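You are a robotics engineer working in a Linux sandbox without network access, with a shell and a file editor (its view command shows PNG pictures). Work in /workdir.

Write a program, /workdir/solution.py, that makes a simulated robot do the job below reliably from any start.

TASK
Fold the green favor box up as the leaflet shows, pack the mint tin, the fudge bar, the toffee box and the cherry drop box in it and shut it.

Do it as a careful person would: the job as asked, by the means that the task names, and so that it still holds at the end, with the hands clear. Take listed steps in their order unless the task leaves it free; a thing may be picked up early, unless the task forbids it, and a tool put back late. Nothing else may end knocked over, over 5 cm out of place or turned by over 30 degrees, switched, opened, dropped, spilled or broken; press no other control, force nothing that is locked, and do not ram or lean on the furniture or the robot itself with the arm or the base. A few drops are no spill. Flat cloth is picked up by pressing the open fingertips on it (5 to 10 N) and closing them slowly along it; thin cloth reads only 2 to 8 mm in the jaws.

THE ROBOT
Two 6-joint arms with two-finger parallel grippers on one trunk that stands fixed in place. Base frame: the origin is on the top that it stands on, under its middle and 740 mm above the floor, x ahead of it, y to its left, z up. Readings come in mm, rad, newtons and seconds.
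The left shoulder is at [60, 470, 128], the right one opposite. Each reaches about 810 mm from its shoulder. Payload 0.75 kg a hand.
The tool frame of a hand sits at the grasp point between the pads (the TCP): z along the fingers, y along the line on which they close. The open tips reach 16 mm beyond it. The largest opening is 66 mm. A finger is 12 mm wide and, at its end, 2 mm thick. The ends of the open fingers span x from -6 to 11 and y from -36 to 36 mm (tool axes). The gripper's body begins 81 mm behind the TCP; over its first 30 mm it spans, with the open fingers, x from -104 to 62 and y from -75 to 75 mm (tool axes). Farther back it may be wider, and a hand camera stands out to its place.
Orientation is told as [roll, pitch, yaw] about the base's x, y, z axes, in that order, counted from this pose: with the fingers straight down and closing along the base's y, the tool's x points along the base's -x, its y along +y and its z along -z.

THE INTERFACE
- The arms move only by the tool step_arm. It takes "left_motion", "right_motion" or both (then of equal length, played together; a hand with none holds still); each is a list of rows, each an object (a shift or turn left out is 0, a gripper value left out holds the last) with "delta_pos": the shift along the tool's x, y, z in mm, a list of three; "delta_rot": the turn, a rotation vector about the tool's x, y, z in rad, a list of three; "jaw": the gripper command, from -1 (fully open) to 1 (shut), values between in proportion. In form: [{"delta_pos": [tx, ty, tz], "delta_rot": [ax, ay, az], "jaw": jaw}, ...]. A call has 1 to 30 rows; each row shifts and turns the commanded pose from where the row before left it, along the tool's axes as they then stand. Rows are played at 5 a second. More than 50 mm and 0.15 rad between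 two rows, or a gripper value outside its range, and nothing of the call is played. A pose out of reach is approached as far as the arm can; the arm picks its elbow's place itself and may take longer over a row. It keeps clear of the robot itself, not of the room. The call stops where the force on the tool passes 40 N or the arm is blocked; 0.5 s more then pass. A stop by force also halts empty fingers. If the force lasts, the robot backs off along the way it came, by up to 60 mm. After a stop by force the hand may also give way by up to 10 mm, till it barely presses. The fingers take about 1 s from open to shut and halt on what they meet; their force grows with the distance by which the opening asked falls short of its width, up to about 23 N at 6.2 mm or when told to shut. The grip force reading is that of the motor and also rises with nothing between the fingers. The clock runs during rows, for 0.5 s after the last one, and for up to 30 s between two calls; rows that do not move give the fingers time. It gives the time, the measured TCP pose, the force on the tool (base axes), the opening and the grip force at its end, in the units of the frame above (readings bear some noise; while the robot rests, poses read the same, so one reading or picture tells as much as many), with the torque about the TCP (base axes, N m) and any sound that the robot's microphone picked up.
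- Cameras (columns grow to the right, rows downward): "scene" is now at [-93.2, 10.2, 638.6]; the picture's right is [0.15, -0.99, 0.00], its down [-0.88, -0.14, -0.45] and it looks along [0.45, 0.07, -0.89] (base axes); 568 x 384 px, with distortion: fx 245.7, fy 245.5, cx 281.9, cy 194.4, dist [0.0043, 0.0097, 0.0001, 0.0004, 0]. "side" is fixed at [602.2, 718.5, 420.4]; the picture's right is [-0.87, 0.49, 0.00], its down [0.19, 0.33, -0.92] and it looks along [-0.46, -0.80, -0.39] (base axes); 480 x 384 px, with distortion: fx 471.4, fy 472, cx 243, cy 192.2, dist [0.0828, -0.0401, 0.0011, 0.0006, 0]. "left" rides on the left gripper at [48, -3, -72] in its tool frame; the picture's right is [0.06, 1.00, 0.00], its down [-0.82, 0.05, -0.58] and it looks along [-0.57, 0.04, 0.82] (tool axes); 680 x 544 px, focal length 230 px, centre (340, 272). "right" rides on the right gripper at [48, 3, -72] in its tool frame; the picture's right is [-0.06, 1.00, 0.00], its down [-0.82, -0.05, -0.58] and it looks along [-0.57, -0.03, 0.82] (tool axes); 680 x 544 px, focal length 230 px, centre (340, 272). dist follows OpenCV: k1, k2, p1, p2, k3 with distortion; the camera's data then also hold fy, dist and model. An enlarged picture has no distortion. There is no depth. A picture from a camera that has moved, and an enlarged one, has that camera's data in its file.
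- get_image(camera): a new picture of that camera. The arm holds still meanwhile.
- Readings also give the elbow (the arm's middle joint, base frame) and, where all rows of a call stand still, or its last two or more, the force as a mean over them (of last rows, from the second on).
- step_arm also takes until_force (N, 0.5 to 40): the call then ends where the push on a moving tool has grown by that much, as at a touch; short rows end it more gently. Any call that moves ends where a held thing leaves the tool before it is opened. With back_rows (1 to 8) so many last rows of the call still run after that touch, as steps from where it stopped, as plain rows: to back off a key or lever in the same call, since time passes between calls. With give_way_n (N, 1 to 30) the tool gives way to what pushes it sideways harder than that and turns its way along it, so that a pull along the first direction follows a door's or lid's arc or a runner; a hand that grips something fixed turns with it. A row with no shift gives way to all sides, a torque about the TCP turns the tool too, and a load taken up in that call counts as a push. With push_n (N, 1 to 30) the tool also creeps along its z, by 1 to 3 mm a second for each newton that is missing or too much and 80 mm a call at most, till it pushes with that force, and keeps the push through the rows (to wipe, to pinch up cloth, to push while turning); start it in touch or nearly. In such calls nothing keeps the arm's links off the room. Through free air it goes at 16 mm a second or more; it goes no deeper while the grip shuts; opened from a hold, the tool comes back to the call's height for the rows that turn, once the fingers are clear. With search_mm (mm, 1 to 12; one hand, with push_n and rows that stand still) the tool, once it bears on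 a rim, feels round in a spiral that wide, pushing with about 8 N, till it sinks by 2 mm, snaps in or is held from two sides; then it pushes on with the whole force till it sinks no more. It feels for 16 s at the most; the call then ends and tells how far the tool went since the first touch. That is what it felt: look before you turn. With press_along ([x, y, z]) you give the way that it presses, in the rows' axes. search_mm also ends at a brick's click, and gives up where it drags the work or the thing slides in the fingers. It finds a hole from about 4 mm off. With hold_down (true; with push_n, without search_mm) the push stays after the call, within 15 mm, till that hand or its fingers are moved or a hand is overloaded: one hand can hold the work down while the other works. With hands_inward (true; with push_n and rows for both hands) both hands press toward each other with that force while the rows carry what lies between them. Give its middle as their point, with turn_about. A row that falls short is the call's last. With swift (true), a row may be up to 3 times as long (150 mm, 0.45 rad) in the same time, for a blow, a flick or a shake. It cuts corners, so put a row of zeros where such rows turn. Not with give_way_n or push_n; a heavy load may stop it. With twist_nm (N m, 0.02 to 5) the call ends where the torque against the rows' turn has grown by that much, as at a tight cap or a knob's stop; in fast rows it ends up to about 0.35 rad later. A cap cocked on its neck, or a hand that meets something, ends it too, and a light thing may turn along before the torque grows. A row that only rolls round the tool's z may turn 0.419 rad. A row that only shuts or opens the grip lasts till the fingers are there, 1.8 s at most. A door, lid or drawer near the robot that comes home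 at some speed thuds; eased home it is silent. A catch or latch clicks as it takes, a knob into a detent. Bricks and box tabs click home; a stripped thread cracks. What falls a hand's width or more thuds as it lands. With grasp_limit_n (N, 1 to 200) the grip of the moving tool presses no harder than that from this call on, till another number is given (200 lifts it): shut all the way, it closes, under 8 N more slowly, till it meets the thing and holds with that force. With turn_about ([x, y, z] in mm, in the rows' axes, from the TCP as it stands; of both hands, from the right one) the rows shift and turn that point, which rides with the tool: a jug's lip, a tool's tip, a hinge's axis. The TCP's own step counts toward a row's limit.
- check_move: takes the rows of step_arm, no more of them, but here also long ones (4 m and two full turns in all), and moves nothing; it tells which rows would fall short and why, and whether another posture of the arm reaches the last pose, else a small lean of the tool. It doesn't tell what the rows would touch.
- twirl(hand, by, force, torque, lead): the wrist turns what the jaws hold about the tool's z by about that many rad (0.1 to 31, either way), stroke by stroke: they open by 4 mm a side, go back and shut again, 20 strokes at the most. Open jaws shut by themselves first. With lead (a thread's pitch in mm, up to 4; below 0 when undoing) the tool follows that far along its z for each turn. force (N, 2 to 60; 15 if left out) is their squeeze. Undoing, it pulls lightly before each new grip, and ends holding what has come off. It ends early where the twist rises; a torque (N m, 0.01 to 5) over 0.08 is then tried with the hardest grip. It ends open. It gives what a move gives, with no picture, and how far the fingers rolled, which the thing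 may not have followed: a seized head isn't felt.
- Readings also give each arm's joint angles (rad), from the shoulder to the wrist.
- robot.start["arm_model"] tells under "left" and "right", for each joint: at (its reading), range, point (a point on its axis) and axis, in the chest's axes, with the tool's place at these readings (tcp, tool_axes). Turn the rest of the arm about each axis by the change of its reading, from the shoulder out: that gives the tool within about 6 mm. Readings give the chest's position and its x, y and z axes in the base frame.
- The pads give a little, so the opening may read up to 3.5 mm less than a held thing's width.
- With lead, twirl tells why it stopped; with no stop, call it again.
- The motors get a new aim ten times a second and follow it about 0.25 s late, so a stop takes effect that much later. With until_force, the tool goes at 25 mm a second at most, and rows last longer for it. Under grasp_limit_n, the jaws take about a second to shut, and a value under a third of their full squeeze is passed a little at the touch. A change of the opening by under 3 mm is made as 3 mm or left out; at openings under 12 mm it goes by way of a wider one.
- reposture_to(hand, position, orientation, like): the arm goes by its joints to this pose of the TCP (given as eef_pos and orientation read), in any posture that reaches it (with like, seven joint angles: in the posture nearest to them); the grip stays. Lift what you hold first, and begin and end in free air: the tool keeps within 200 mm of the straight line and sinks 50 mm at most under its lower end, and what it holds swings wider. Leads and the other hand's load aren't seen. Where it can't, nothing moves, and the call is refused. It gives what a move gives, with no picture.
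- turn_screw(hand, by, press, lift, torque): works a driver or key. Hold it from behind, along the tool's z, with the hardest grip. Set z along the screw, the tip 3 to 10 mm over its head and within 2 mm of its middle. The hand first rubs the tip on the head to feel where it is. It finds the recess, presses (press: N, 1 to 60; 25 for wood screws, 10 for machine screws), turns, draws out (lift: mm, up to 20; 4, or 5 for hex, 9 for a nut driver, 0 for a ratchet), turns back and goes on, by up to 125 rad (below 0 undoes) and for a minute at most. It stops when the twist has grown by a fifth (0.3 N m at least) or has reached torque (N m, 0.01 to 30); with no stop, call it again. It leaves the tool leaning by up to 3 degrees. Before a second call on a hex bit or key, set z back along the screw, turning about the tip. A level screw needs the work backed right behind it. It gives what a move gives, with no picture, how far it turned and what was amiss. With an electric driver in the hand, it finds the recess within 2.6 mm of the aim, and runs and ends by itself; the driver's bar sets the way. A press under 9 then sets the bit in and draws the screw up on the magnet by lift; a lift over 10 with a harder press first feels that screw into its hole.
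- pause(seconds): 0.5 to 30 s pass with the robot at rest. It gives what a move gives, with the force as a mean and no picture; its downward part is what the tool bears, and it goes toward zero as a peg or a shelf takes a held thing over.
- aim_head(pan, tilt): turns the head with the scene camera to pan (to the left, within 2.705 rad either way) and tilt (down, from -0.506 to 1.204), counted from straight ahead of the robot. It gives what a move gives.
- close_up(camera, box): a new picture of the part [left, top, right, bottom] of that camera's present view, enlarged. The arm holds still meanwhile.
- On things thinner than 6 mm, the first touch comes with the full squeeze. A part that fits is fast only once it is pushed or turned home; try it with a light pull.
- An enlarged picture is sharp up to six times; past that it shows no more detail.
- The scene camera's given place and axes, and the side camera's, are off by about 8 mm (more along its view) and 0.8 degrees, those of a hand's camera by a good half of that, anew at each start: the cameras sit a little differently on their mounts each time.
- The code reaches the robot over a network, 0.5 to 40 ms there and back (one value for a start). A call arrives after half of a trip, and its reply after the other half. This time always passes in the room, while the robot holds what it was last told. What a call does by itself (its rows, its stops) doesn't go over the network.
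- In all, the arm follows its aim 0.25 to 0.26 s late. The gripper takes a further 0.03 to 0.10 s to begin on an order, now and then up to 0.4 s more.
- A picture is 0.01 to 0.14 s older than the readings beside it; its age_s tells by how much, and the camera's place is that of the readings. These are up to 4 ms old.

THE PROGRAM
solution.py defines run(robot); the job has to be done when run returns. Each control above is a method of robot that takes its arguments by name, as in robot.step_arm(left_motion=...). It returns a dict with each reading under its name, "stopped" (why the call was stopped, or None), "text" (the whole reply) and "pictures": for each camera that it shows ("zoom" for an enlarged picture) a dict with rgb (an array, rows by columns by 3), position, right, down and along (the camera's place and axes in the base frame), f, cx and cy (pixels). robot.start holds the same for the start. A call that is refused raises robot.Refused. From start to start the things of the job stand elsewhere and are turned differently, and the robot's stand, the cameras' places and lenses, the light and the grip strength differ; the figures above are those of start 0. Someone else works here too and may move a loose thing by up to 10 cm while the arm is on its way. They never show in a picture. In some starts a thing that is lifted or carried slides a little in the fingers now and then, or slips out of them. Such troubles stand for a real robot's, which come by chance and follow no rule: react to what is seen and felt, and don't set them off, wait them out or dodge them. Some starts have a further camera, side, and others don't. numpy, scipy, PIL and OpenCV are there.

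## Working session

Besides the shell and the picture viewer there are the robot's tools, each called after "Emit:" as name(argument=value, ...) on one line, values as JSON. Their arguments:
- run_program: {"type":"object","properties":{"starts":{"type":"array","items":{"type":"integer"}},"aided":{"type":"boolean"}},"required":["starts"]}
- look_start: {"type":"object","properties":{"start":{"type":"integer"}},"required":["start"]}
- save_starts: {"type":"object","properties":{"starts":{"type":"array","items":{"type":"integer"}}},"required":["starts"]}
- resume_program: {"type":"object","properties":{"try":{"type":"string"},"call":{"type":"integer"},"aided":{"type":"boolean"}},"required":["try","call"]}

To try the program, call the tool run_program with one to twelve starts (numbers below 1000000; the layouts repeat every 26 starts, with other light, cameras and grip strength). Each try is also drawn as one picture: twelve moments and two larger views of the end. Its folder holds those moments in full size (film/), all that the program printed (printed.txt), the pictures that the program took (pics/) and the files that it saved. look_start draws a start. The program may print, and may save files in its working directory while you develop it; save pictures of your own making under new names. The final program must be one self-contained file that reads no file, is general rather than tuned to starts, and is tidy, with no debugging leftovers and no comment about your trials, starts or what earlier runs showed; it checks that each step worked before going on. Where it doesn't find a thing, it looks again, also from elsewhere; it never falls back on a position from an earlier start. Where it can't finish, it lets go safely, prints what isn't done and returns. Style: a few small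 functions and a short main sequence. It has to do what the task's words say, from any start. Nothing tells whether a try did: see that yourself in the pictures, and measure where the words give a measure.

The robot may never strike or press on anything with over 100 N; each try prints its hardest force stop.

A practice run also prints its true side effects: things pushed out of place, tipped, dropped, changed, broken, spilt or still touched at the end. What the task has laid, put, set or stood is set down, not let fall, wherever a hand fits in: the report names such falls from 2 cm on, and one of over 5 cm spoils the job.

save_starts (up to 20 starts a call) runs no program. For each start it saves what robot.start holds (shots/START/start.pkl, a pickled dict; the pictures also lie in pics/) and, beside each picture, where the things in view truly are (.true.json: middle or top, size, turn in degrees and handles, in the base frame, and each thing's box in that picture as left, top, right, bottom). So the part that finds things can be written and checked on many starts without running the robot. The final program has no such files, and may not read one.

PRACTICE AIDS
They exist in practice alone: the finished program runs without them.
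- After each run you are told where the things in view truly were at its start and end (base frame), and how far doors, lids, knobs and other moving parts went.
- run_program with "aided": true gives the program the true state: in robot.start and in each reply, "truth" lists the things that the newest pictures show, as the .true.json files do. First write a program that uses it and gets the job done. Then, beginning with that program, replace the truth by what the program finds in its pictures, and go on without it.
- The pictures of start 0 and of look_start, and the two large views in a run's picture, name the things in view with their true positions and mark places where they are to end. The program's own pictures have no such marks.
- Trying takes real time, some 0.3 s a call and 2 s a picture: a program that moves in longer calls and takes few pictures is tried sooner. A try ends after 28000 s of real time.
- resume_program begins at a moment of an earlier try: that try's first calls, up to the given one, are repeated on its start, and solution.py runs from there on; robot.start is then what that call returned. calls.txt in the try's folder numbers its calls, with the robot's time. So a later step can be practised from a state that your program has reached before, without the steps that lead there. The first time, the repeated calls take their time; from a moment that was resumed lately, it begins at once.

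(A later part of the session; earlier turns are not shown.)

View /workdir/tmp/v.png

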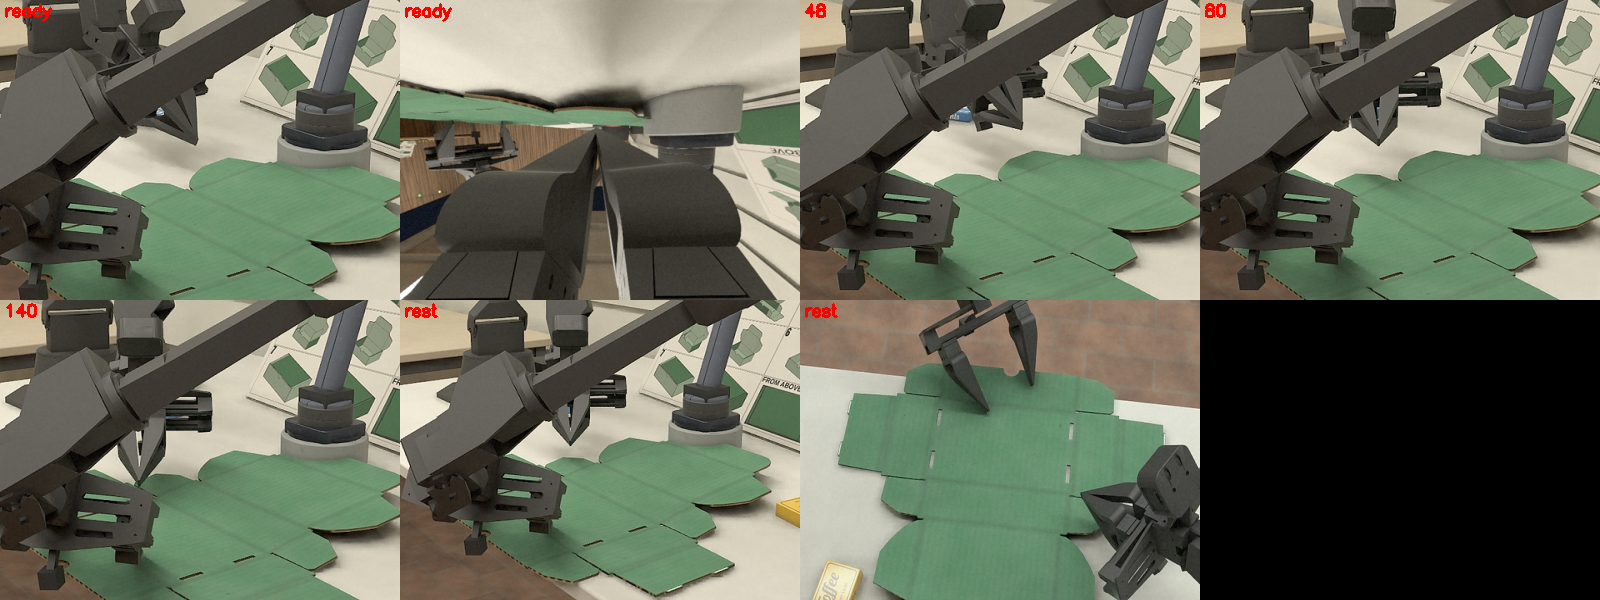

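```bash
cd /workdir; ls; ls dev; wc -l dev/*; cat dev/mk.sh dev/last.sh; cat dev/p1_model.py
```

```text
dev
pics
runs
shots
solution.py
start0
tmp
base0.py
cal1.py
cal2.py
col.py
dbg.py
flat.py
fr1.py
last.sh
mk.sh
off1.py
p1_model.py
p2_see.py
p3_move.py
p4_cal.py
p5_fold.py
rect.py
tab.py
tip1.py
tip2.py
   77 dev/base0.py
   26 dev/cal1.py
   35 dev/cal2.py
   68 dev/col.py
   86 dev/dbg.py
   61 dev/flat.py
   20 dev/fr1.py
    2 dev/last.sh
    3 dev/mk.sh
   23 dev/off1.py
  198 dev/p1_model.py
  226 dev/p2_see.py
  156 dev/p3_move.py
   36 dev/p4_cal.py
  111 dev/p5_fold.py
   20 dev/rect.py
   12 dev/tab.py
   18 dev/tip1.py
   60 dev/tip2.py
 1238 total
#!/bin/bash
# usage: mk.sh < experiment
cd /workdir; cat dev/p[0-9]_*.py dev/dbg.py - > solution.py
#!/bin/bash
cd /workdir; d=$(ls -d runs/* | tail -1); echo $d; rm -f tmp/v.png; cp $d/snaps.png tmp/v.png 2>/dev/null; cat $d/log.txt
"""Folds the green favor box as its leaflet shows, packs the four sweets in it and shuts it.

Lengths are in mm and angles in degrees, but for joints. The box frame has its origin on the
table under the middle of the floor, x toward the front wall, y along it and z up.
"""
import cv2
import numpy as np
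from scipy.ndimage import gaussian_filter, map_coordinates
from scipy.spatial.transform import Rotation

X, Y, Z = np.eye(3)


class Failed(Exception):
    """A step did not work."""


# ---------------------------------------------------------------- poses

def unit(v):
    return np.asarray(v, float) / np.linalg.norm(v)


def pose(place=(0, 0, 0), axes=np.eye(3)):
    T = np.eye(4)
    T[:3, :3], T[:3, 3] = axes, place
    return T


def turn(axis, degrees, about=(0, 0, 0)):
    R = cv2.Rodrigues(np.radians(degrees) * np.asarray(axis, float))[0]
    return pose(about - R @ about, R)


def nudge(six):
    """The pose of a small shift and a rotation vector."""
    return pose(six[:3]) @ turn(six[3:], 1)


def apply(T, points):
    return np.asarray(points, float) @ T[:3, :3].T + T[:3, 3]


def rotvec(R):
    return Rotation.from_matrix(R[:3, :3]).as_rotvec()


def between(A, B, share):
    R = A[:3, :3] @ cv2.Rodrigues(share * rotvec(A[:3, :3].T @ B[:3, :3]))[0]
    return pose(A[:3, 3] + share * (B[:3, 3] - A[:3, 3]), R)


# ---------------------------------------------------------------- the box

CARD = 3.0
FLOOR_X, FLOOR_Y, WALL, LID = 54.0, 93.2, 53.3, 104.0


def blank():
    """Each panel's parent, a point and the axis of its crease, and its outline on the flat blank."""
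    def both(half):
        return half + [(x, -y) for x, y in half[::-1]]

    panels = {
        'floor': (None, (0, 0), Z, both([(54, 93.2), (-54, 93.2)])),
        'front': ('floor', (54, 0), -Y, both([(97, 3), (107.4, 11), (107.4, 90.2), (54, 90.2)])),
        'back': ('floor', (-54, 0), Y, both([(-54, 90.2), (-107.4, 90.2)])),
        'lid': ('back', (-107.4, 0), Y, both([(-107.4, 82), (-211.4, 82)])),
        'tuck': ('lid', (-211.4, 0), Y, both([(-211.4, 76.7), (-236, 76.7), (-246, 73.5), (-254.5, 65), (-257.5, 54)])),
    }
    ear = [(57.6, 90), (57.6, 134.6), (61.4, 139.1), (89.5, 139.1), (103.5, 114), (105.6, 90)]
    wing = [(-110, 82), (-110, 86), (-114.7, 96), (-121, 103.4), (-129, 110), (-140, 117.4), (-153.5, 125),
            (-189, 125), (-204.2, 82)]
    for side, mark in ((1, '+'), (-1, '-')):
        for name, parent, crease, outline in (
                ('front ear', 'front', 90, ear),
                ('back ear', 'back', 90, [(-x, y) for x, y in ear]),
                ('outer', 'floor', 93.2, [(55.5, 93.2), (55.5, 146.2), (-55.5, 146.2), (-55.5, 93.2)]),
                ('top', 'outer' + mark, 146.2, [(51.5, 146.2), (51.2, 153.2), (-51.2, 153.2), (-51.5, 146.2)]),
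                ('inner', 'top' + mark, 153.2, [(51.2, 153.2), (48.6, 203.4), (-48.6, 203.4), (-51.2, 153.2)]),
                ('wing', 'lid', 82, wing)):
            panels[name + mark] = (parent, (0, side * crease), side * X, [(x, side * y) for x, y in outline])
    return panels


PANELS = blank()
NAMES = list(PANELS)
SLOTS = [[(a * x, b * y) for x, y in ((17.6, 84.2), (39.6, 84.2), (39.6, 88.6), (17.6, 88.6))]
         for a in (1, -1) for b in (1, -1)]


def panel_poses(angles):
    """How each panel has moved from the flat blank, in the box frame, at these fold angles."""
    poses = {'floor': np.eye(4)}
    for name in NAMES[1:]:
        parent, point, axis, _ = PANELS[name]
        poses[name] = poses[parent] @ turn(axis, angles.get(name, 0), np.array([*point, CARD / 2]))
    return poses


def inside(outline, point):
    return cv2.pointPolygonTest(np.float32(outline), (float(point[0]), float(point[1])), False) > 0


def edge_samples():
    """Points along the cut edges: panel number, place on the blank, outward normal, and whether
    a neighbour lies against that edge while the blank is flat."""
    rows = []
    outlines = [(k, PANELS[name][3], 1) for k, name in enumerate(NAMES) if k] + [(0, slot, -1) for slot in SLOTS]
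    for k, outline, outward in outlines:
        corners = np.array(outline, float)
        for a, b in zip(corners, np.roll(corners, -1, 0)):
            length = np.linalg.norm(b - a)
            normal = np.array([b[1] - a[1], a[0] - b[0]]) / length
            normal *= -outward if inside(outline, (a + b) / 2 + 0.3 * normal) else outward
            for along in np.linspace(2, length - 2, int(length / 3)) if length > 6 else ():
                point = a + (b - a) * along / length
                near = [reach for reach in (0.5, 4) if k and any(inside(p[3], point + reach * normal)
                                                                 for p in PANELS.values())]
                if 0.5 not in near:
                    rows.append((k, *point, *normal, bool(near)))
    rows = np.array(rows)
    flat = np.zeros((len(rows), 1))
    return rows[:, 0].astype(int), np.c_[rows[:, 1:3], flat + CARD / 2], np.c_[rows[:, 3:5], flat], rows[:, 5] > 0


EDGE_PANEL, EDGE_POINT, EDGE_NORMAL, EDGE_SLIT = edge_samples()
PANEL_MAP = np.full((480, 560), -1, np.int32)
for number, panel in enumerate(PANELS.values()):
    cv2.fillPoly(PANEL_MAP, [np.int32(np.round(np.array(panel[3]) + (280, 240)))], number)


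def hidden(points, own, eye, poses):
    """Which of the points some other panel hides from the eye."""
    covered = np.zeros(len(points), bool)
    for k, T in enumerate(poses):
        a, b = apply(np.linalg.inv(T), eye), apply(np.linalg.inv(T), points)
        share = (CARD / 2 - a[2]) / (b[:, 2] - a[2] + 1e-9)
        hit = a + share[:, None] * (b - a)
        column, row = np.clip(hit[:, :2] + (280.5, 240.5), 0, (559, 479)).astype(int).T
        covered |= (share > 0) & (share < 1) & (PANEL_MAP[row, column] == k) & (own != k)
    return covered


# ---------------------------------------------------------------- the arms

HANDS = ('left', 'right')
SIDE = {'left': 1, 'right': -1}
JOINTS = [0, 1, 3, 4, 5, 6]
FINGERTIP = pose((3.5, 0, 16.4))
# The outline of a finger's end as its camera sees it: outer edge, end, inner edge (fingertip frame, shut).
FINGER_END = np.array([(9.6, 2.1, -15.6), (5.1, 0, -0.6), (-5.05, 0, -0.6), (-9.55, 1.0, -15.6)])
OPEN = 66.0


def read_tool(reply, hand):
    axes = Rotation.from_euler('xyz', reply[hand + '_orientation']).as_matrix() @ np.diag([-1.0, 1, -1])
    return pose(reply[hand + '_eef_pos'], axes)


class Chain:
    """An arm's kinematics as its motors see them."""

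    def __init__(self, start, hand):
        model, chest = start['arm_model'][hand], np.array(start['chest position'])
        self.rest, self.range = np.array(model['at'])[JOINTS], np.array(model['range'])[JOINTS]
        self.points = np.array(model['point'])[JOINTS] + chest
        self.axes = np.array([unit(model['axis'][j]) for j in JOINTS])
        self.tool = pose(model['tcp'] + chest, Rotation.from_matrix(np.transpose(model['tool_axes'])).as_matrix())

    def links(self, q):
        T, moved = np.eye(4), []
        for axis, point, angle in zip(self.axes, self.points, np.degrees(q - self.rest)):
            T = T @ turn(axis, angle, point)
            moved.append(T)
        return np.array(moved)

    def forward(self, q):
        return self.links(q)[-1] @ self.tool

    def jacobian(self, q):
        links = self.links(q)
        axes = np.einsum('jab,jb->ja', links[:, :3, :3], self.axes)
        points = np.einsum('jab,jb->ja', links[:, :3, :3], self.points) + links[:, :3, 3]
        return np.vstack([np.cross(axes, (links[-1] @ self.tool)[:3, 3] - points).T, axes.T])

    def solve(self, goal, q, forward=None):
        """The joint angles next to q at which forward gives the goal, and by how much that is missed."""
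        forward, scale = forward or self.forward, np.array([1, 1, 1, 200, 200, 200])
        for _ in range(60):
            T = forward(q)
            error = np.r_[goal[:3, 3] - T[:3, 3], rotvec(goal[:3, :3] @ T[:3, :3].T)] * scale
            if np.abs(error).max() < 0.02:
                break
            J = self.jacobian(q) * scale[:, None]
            step = np.linalg.solve(J.T @ J + 4 * np.eye(6), J.T @ error)
            q = q + step * min(1, 0.3 / np.abs(step).max())
        return q, np.abs(error).max()
```

```bash
cd /workdir; cat dev/p2_see.py dev/p3_move.py
```

```text
# ---------------------------------------------------------------- seeing

class Picture:
    def __init__(self, data):
        self.rgb, self.focal = data['rgb'], data['f']
        self.centre = np.array([data['cx'], data['cy']]) - 0.5
        if 'dist' in data:
            lens = np.array([[self.focal, 0, self.centre[0]], [0, data['fy'], self.centre[1]], [0, 0, 1]])
            self.rgb = cv2.undistort(self.rgb, lens, np.array(data['dist'], float))
        axes = Rotation.from_matrix(np.c_[data['right'], data['down'], data['along']]).as_matrix()
        self.told = pose(data['position'], axes)
        colour = self.rgb.astype(np.float32)
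        self.green = colour[..., 1] - colour[..., 0]
        self.light = colour.max(2)

    def project(self, camera, points):
        seen = (points - camera[:3, 3]) @ camera[:3, :3]
        return seen[..., :2] / np.maximum(seen[..., 2:], 1e-3) * self.focal + self.centre


def sample(image, pixels, outside=np.nan):
    return map_coordinates(image, [pixels[..., 1], pixels[..., 0]], order=1, cval=outside)


def normals(pixels, along, outward):
    """Unit normals in the picture of edges through pixels and along, pointing to outward's side."""
    normal = (along - pixels)[:, ::-1] * (1, -1)
    normal *= np.sign((normal * (outward - pixels)).sum(1))[:, None]
    return normal / (np.linalg.norm(normal, axis=1)[:, None] + 1e-9)


def steepest_fall(image, pixels, normal, reach):
    """How far along each normal the image falls most steeply, and how steeply per pixel."""
    steps = np.arange(-reach - 1, reach + 1.01, 0.5)
    profile = sample(gaussian_filter(image, max(0.7, reach / 10)), pixels[:, None] + normal[:, None] * steps[:, None])
    fall = np.nan_to_num(profile[:, :-2] - profile[:, 2:])
    k = (fall * np.exp(-0.5 * (steps[1:-1] / reach) ** 2))[:, 1:-1].argmax(1) + 1
    before, peak, after = (fall[np.arange(len(k)), k + d] for d in (-1, 0, 1))
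    shift = np.clip(0.5 * (before - after) / np.minimum(before - 2 * peak + after, -1e-6), -1, 1)
    return steps[k + 1] + 0.5 * shift, peak * (peak >= np.maximum(before, after))


class Belief:
    """A Kalman filter over the errors of the arms and the cameras, the box's pose and its fold angles."""

    def __init__(self, chains):
        spreads = {'scene': [6, 6, 6, 0.6, 0.6, 0.6], 'box': [0.01] * 6, 'folds': [0.01] * (len(NAMES) - 1),
                   'jitter': [0.01] * 6}
        for hand in HANDS:
            spreads.update({hand + ' joints': [1, 0.7, 0.7, 3, 3, 4], hand + ' base': [2, 2, 2, 0.4, 0.4, 0.4],
                            hand + ' tip': [1, 0.7, 1], hand + ' camera': [4, 4, 4, 0.4, 0.4, 0.4]})
        ends = np.cumsum([len(s) for s in spreads.values()])
        self.index = {key: np.arange(end - len(s), end) for (key, s), end in zip(spreads.items(), ends)}
        self.index.update({name: self.index['folds'][k:k + 1] for k, name in enumerate(NAMES[1:])})
        self.x = np.zeros(ends[-1])
        self.P = np.diag(np.concatenate(list(spreads.values())) ** 2.0)
        self.chains = chains

    def __getitem__(self, key):
        return self.x[self.index[key]]

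    def reset(self, key, spread, value=None):
        """Forgets what is known of these numbers, down to the given spread."""
        i = self.index[key]
        self.P[i, :] = self.P[:, i] = 0
        self.P[i, i] = np.square(spread)
        if value is not None:
            self.x[i] = value

    def angles(self):
        return dict(zip(NAMES[1:], self['folds']))

    def box(self):
        x, y, z, roll, pitch, yaw = self['box']
        return pose((x, y, z)) @ turn(Z, yaw) @ turn((roll, pitch, 0), 1)

    def panels(self):
        return self.box() @ np.array(list(panel_poses(self.angles()).values()))

    def fingertip(self, hand, q):
        """The true pose of the middle between the fingers' ends at these motor angles."""
        chain = self.chains[hand]
        shoulder = pose(chain.points[1])
        tool = chain.forward(q + np.radians(self[hand + ' joints']))
        return (shoulder @ nudge(self[hand + ' base']) @ np.linalg.inv(shoulder) @ tool @ FINGERTIP
                @ pose(self[hand + ' tip']))

    def slopes(self, function, keys):
        """The derivatives of a function of the state, by the state's numbers under these keys."""
        value = function()
        slopes = np.zeros(value.shape + self.x.shape)
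        for i in np.concatenate([self.index[key] for key in keys]):
            self.x[i] += 0.01
            slopes[..., i] = (function() - value) / 0.01
            self.x[i] -= 0.01
        return slopes

    def fit(self, measure, reaches):
        """Updates the state from edges sought over ever shorter reaches (pixels); gives the share that fit.
        measure(reach) gives each edge's offset, its derivatives, and the number of edges sought."""
        start, knowledge = self.x.copy(), np.linalg.inv(self.P)
        for reach in reaches:
            offset, slopes, sought = measure(reach)
            step, trust = np.zeros_like(self.x), np.ones(len(offset))
            for _ in range(6):
                weighted = slopes.T * trust / max(1.5, reach / 2) ** 2
                total = knowledge + weighted @ slopes
                step = np.linalg.solve(total, weighted @ offset - knowledge @ (self.x - start))
                trust = 1 / (1 + ((offset - slopes @ step) / max(0.8, reach / 4)) ** 2) ** 2
            self.x += step
        self.P = np.linalg.inv(total)
        return (np.abs(offset - slopes @ step) < 1.2).sum() / max(sought, 1)


class View:
    """A picture, and where its camera truly was as far as the belief knows."""

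    def __init__(self, belief, data, arm=None):
        self.belief, self.picture, self.arm = belief, Picture(data), arm
        self.keys = ['scene', 'jitter']
        if arm:
            self.q, self.gap = arm.q.copy(), arm.gap
            self.keys = [arm.hand + part for part in (' joints', ' base', ' tip', ' camera')] + ['jitter']

    def mount(self):
        return self.arm.mount @ nudge(self.belief[self.arm.hand + ' camera'])

    def camera(self):
        if self.arm:
            camera = self.belief.fingertip(self.arm.hand, self.q) @ self.mount()
        else:
            camera = self.picture.told @ nudge(self.belief['scene'])
        return camera @ nudge(self.belief['jitter'])

    def outline(self):
        """The box's cut edges in sight: their numbers, a function for their pixels, and their normals."""
        poses, camera = self.belief.panels(), self.camera()
        T = poses[EDGE_PANEL]
        middle = np.einsum('nab,nb->na', T[:, :3, :3], EDGE_POINT) + T[:, :3, 3]
        sight = camera[:3, 3] - middle
        facing = (sight * T[:, :3, 2]).sum(1) / np.linalg.norm(sight, axis=1)
        on_face = EDGE_POINT + np.outer(np.sign(facing) * CARD / 2, Z)

        def pixels(which, shift=0):
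            moved = self.belief.panels()[EDGE_PANEL[which]]
            points = np.einsum('nab,nb->na', moved[:, :3, :3], (on_face + shift)[which]) + moved[:, :3, 3]
            return self.picture.project(self.camera(), points)

        every = np.arange(len(middle))
        inward = middle + T[:, :3, 2] * (np.sign(facing) * CARD / 2)[:, None] \
            - np.einsum('nab,nb->na', T[:, :3, :3], EDGE_NORMAL)
        shown = (np.abs(facing) > 0.15) & (-sight @ camera[:3, 2] > 20) & ~hidden(inward, EDGE_PANEL, camera[:3, 3], poses)
        shown &= np.isfinite(sample(self.picture.green, pixels(every))) & ~(EDGE_SLIT & (middle[:, 2] < 8))
        which = every[shown]
        normal = normals(pixels(which), pixels(which, np.cross(EDGE_NORMAL, Z)), pixels(which, EDGE_NORMAL))
        return which, lambda: pixels(which), normal

    def box_edges(self, reach):
        picture = self.picture
        which, locate, normal = self.outline()
        pixels = locate()
        offset, fall = steepest_fall(picture.green, pixels, normal, reach)
        found = pixels + normal * offset[:, None]
        on_card = sample(picture.green, found - 2.5 * normal, 0) > 12
        good = on_card & (fall > 5 / max(1, reach / 7))
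        if reach > 4:
            good &= sample(picture.light, found + 5 * normal, 0) > 75
        slopes = self.belief.slopes(lambda: (locate() * normal).sum(1), self.keys + ['box', 'folds'])
        self.shown = (which, pixels, found, good)
        return offset[good], slopes[good], (sample(picture.green, pixels - 2.5 * normal, 0) > 12).sum()

    def finger_edges(self, reach):
        share = np.linspace(0.15, 0.85, 12)[:, None, None]
        points = (FINGER_END[:-1] + share * np.diff(FINGER_END, axis=0)).reshape(-1, 3) + (0, self.gap / 2, 0)
        along = np.tile(np.diff(FINGER_END, axis=0), (12, 1)) / 20
        outward = np.tile([(1, 0, 0), (0, -1, 0), (0, -1, 0)], (12, 1))
        points, along, outward = (np.vstack([a, a * (1, -1, 1)]) for a in (points, along, outward))

        def locate(shift=0):
            return self.picture.project(self.mount(), points + shift)

        normal = normals(locate(), locate(along), locate(outward))
        offset, fall = steepest_fall(-np.sqrt(self.picture.light), locate(), normal, reach)
        good = fall > 0.4 / max(1, reach / 7)
        slopes = self.belief.slopes(lambda: (locate() * normal).sum(1), [self.arm.hand + ' camera'])
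        return 2 * offset[good], 2 * slopes[good], len(points)

    def fit_box(self, reaches):
        self.belief.reset('jitter', [0.4, 0.4, 0.4, 0.15, 0.15, 0.15] if self.arm else [0.2] * 3 + [0.02] * 3, 0)
        share = self.belief.fit(self.box_edges, reaches)
        return share

    def on_plane(self, pixels, height):
        camera, picture = self.camera(), self.picture
        rays = np.c_[(pixels - picture.centre) / picture.focal, np.ones(len(pixels))] @ camera[:3, :3].T
        return camera[:3, 3] + rays * ((height - camera[2, 3]) / rays[:, 2])[:, None]

    def from_above(self, image, frame, size, step):
        """The image laid onto the plane z = 0 of a frame: rows run along its x, columns along its y."""
        x, y = np.meshgrid(*(np.arange(-s, s + step / 2, step) for s in size), indexing='ij')
        pixels = self.picture.project(self.camera(), apply(frame, np.stack([x, y, 0 * x], -1))).astype(np.float32)
        return cv2.remap(image, pixels[..., 0], pixels[..., 1], cv2.INTER_LINEAR)


def find_blank(view):
    """Where the flat blank lies (x, y, yaw), from its green shape, and how well that matches."""
    green = np.float32(view.picture.green > 0.13 * view.picture.light + 4)
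    table = view.from_above(green, pose((200, 0, CARD)), (520, 580), 4)
    best = (0, None)
    for yaw in np.arange(-70, 71, 2):
        turned = cv2.getRotationMatrix2D((280, 240), -yaw, 0.25) + ((0, 0, -208), (0, 0, -168))
        shape = cv2.warpAffine(np.float32(PANEL_MAP >= 0), turned, (145, 145)).T
        _, score, _, (column, row) = cv2.minMaxLoc(cv2.matchTemplate(table, shape, cv2.TM_CCOEFF_NORMED))
        if score > best[0]:
            best = (score, (4 * (row + 72) - 320, 4 * (column + 72) - 580, yaw))
    return best


def find_far_edge(view):
    """How far ahead the table ends."""
    blue = np.float32(view.picture.rgb[..., 2])
    table = view.from_above(blue, pose((380, 0, 0)), (180, 420), 2)
    fall = np.median((table[:-4] - table[4:]) / (table[:-4] + table[4:] + 1), axis=1)
    return 204 + 2 * fall.argmax()


# ---------------------------------------------------------------- moving

STIFFNESS = np.array([60, 265, 227, 78, 37, 10.4])
FRICTION = np.array([4, 16, 9, 4, 5, 4]) * 1e-3


def grasp(tip, bearing, lean, roll=0):
    """A pose of the fingertips. The hand leans from upright toward a bearing. At roll 0 the fingers close
    across that bearing, with the camera underneath."""
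    return pose(tip) @ turn(Z, bearing) @ turn(Y, lean) @ turn(Z, roll) @ turn(X, 180)


class Arm:
    """Plans in true poses of the fingertips and leads the soft joints by what their friction holds back."""

    def __init__(self, start, hand, belief):
        self.hand, self.side, self.belief, self.chain = hand, SIDE[hand], belief, belief.chains[hand]
        self.mount = np.linalg.inv(read_tool(start, hand) @ FINGERTIP) @ Picture(start['pictures'][hand]).told
        self.read(start)
        self.let_be()

    def read(self, reply):
        rough = np.array(reply[self.hand + '_joint angles'])[JOINTS]
        self.q = self.chain.solve(read_tool(reply, self.hand), rough)[0]
        self.gap = reply[self.hand + '_finger_gap']

    def let_be(self):
        """Takes the measured pose as the commanded one, as the robot does at the start and after a stop."""
        self.aim, self.command = self.q.copy(), self.chain.forward(self.q)
        self.heading, self.bias, self.push = np.zeros(6), np.zeros(6), np.zeros(3)

    def tip(self, q=None):
        return self.belief.fingertip(self.hand, self.q if q is None else q)

    @property
    def goal(self):
        return self.tip(self.aim)

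    def at(self, tip, bearing, lean, roll=0, lower=0):
        """A grasp in the box frame, told as for the left hand and mirrored for the right. With the gap
        between the fingers given as lower, the point is that of the lower finger."""
        s = self.side
        return self.belief.box() @ grasp(np.multiply(tip, (1, s, 1)), s * bearing, lean, s * roll) \
            @ pose((0, -s * lower / 2, 0))

    def joints_for(self, goal, q):
        q, miss = self.chain.solve(goal, q, self.tip)
        if miss > 1 or (q < self.chain.range[:, 0] + 0.02).any() or (q > self.chain.range[:, 1] - 0.02).any():
            raise Failed(f'the {self.hand} hand cannot reach {np.round(goal[:3, 3])} {q} {miss}')
        return q

    def posture_for(self, goal):
        """The joint angles for a goal with the forearm turned least."""
        found = []
        for bend, roll in ((1, 0), (1, 2), (1, -2), (-1, 0), (-1, 2), (-1, -2)):
            try:
                found.append(self.joints_for(goal, np.r_[self.chain.rest[:3], 0, bend, roll]))
            except Failed:
                pass
        if not found:
            raise Failed(f'the {self.hand} hand cannot reach {np.round(goal[:3, 3])}')
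        return min(found, key=lambda q: abs(q[3]) + (q[4] < 0))

    def row(self, q, push):
        """The row that takes the joints to q, with the fingertips pushing with a force (N) on what they touch."""
        self.heading = np.clip(self.heading + (q - self.aim) / 1e-3, -1, 1)
        self.bias *= np.exp(-np.abs(q - self.aim) / 0.04)
        self.aim, self.push = q, push
        strain = self.chain.jacobian(q)[:3].T @ push / 1000 / STIFFNESS
        self.heading = np.clip(self.heading + 0.3 * strain / FRICTION, -1, 1)
        command = self.chain.forward(q + FRICTION * self.heading + self.bias + strain)
        step = np.linalg.inv(self.command) @ command
        self.command = command
        return {'delta_pos': step[:3, 3].tolist(), 'delta_rot': rotvec(step).tolist()}


class Rig:
    def __init__(self, robot):
        self.robot, self.reply = robot, robot.start
        self.belief = Belief({hand: Chain(robot.start, hand) for hand in HANDS})
        self.arms = self.left, self.right = [Arm(robot.start, hand, self.belief) for hand in HANDS]
        self.scene = Picture(robot.start['pictures']['scene'])

    def play(self, rows, gap=None):
        for arm in gap or ():
            rows[arm][0]['jaw'] = 1 - 2 * gap[arm] / OPEN
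        for first in range(0, len(next(iter(rows.values()))), 30):
            self.reply = self.robot.step_arm(**{arm.hand + '_motion': r[first:first + 30] for arm, r in rows.items()})
            for arm in self.arms:
                arm.read(self.reply)
            if self.reply['stopped']:
                for arm in rows:
                    arm.let_be()
                raise Failed('a move was stopped: ' + str(self.reply['stopped']))

    def move(self, paths, speed=120, gap=None, push=None):
        """Leads each arm through its list of poses, at a speed in mm/s. The fingers go to their gap at
        once; the push (N, per arm) is reached by the end of the first stretch."""
        plans = {arm: [(arm.aim, arm.push)] for arm in paths}
        for goals in zip(*paths.values()):
            starts = [arm.tip(plan[-1][0]) for arm, plan in plans.items()]
            pushes = [(plan[-1][1], np.array((push or {}).get(arm, (0, 0, 0)), float)) for arm, plan in plans.items()]
            span = max(max(np.linalg.norm(b[:3, 3] - a[:3, 3]) * 5 / speed,
                           np.linalg.norm(rotvec(a.T @ b)) / min(0.09, speed / 700), np.linalg.norm(g - f) / 2.5)
                       for a, b, (f, g) in zip(starts, goals, pushes))
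            count = max(1, int(np.ceil(span - 0.1)))
            for share in np.arange(1, count + 1) / count:
                for (arm, plan), a, b, (f, g) in zip(plans.items(), starts, goals, pushes):
                    plan.append((arm.joints_for(between(a, b, share), plan[-1][0]), f + share * (g - f)))
        self.play({arm: [arm.row(*step) for step in plan[1:]] for arm, plan in plans.items()}, gap)

    def swing(self, goals, gap=None):
        """Takes arms by their joints to poses in free air."""
        ways = {arm: np.linspace(arm.aim, arm.posture_for(goal), 41) for arm, goal in goals.items()}
        steps = [np.linalg.inv(arm.tip(p)) @ arm.tip(q) for arm, way in ways.items() for p, q in zip(way, way[1:])]
        count = int(np.ceil(40 * max(max(np.linalg.norm(T[:3, 3]) / 30, np.linalg.norm(rotvec(T)) / 0.1)
                                     for T in steps)))
        count = max(count, *(int(np.abs(way[-1] - way[0]).max() / 0.14) + 1 for way in ways.values()))
        self.play({arm: [arm.row(q, np.zeros(3)) for q in np.linspace(way[0], way[-1], count + 1)[1:]]
                   for arm, way in ways.items()}, gap)

    def settle(self, *arms, within=0.7):
        """Corrects the commands of hands in free air till they stand at their goals."""
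        for _ in range(5):
            off = [arm for arm in arms if np.linalg.norm((arm.tip() - arm.goal)[:3, 3]) > within]
            if not off:
                return
            for arm in off:
                error = arm.aim - arm.q
                matters = np.linalg.norm(arm.chain.jacobian(arm.q)[:3], axis=0) * np.abs(error) > within / 2
                back = matters & (error * arm.heading < 0)
                arm.heading = np.where(back, np.sign(error), arm.heading)
                arm.bias = np.where(back, -0.35 * FRICTION * arm.heading, arm.bias + 0.9 * error * matters)
            self.play({arm: [arm.row(arm.aim, arm.push)] for arm in off})

    def grip(self, gaps):
        self.play({arm: [{}] for arm in gaps}, gaps)

    def wait(self, seconds):
        self.reply = self.robot.pause(seconds=seconds)
        for arm in self.arms:
            arm.read(self.reply)

    def hand_view(self, arm):
        return View(self.belief, self.robot.get_image(camera=arm.hand)['pictures'][arm.hand], arm)

    def scene_view(self, points=None):
        """The head's picture, enlarged to the part that shows the points if any are given."""
        if points is None:
            return View(self.belief, self.robot.get_image(camera='scene')['pictures']['scene'])
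        pixels = self.scene.project(self.scene.told @ nudge(self.belief['scene']), np.array(points, float))
        size = np.array(self.scene.rgb.shape[1::-1])
        box = np.r_[np.clip(pixels.min(0) - 6, 0, size - 20), np.clip(pixels.max(0) + 6, 20, size)]
        return View(self.belief, self.robot.close_up(camera='scene', box=box.tolist())['pictures']['zoom'])
```

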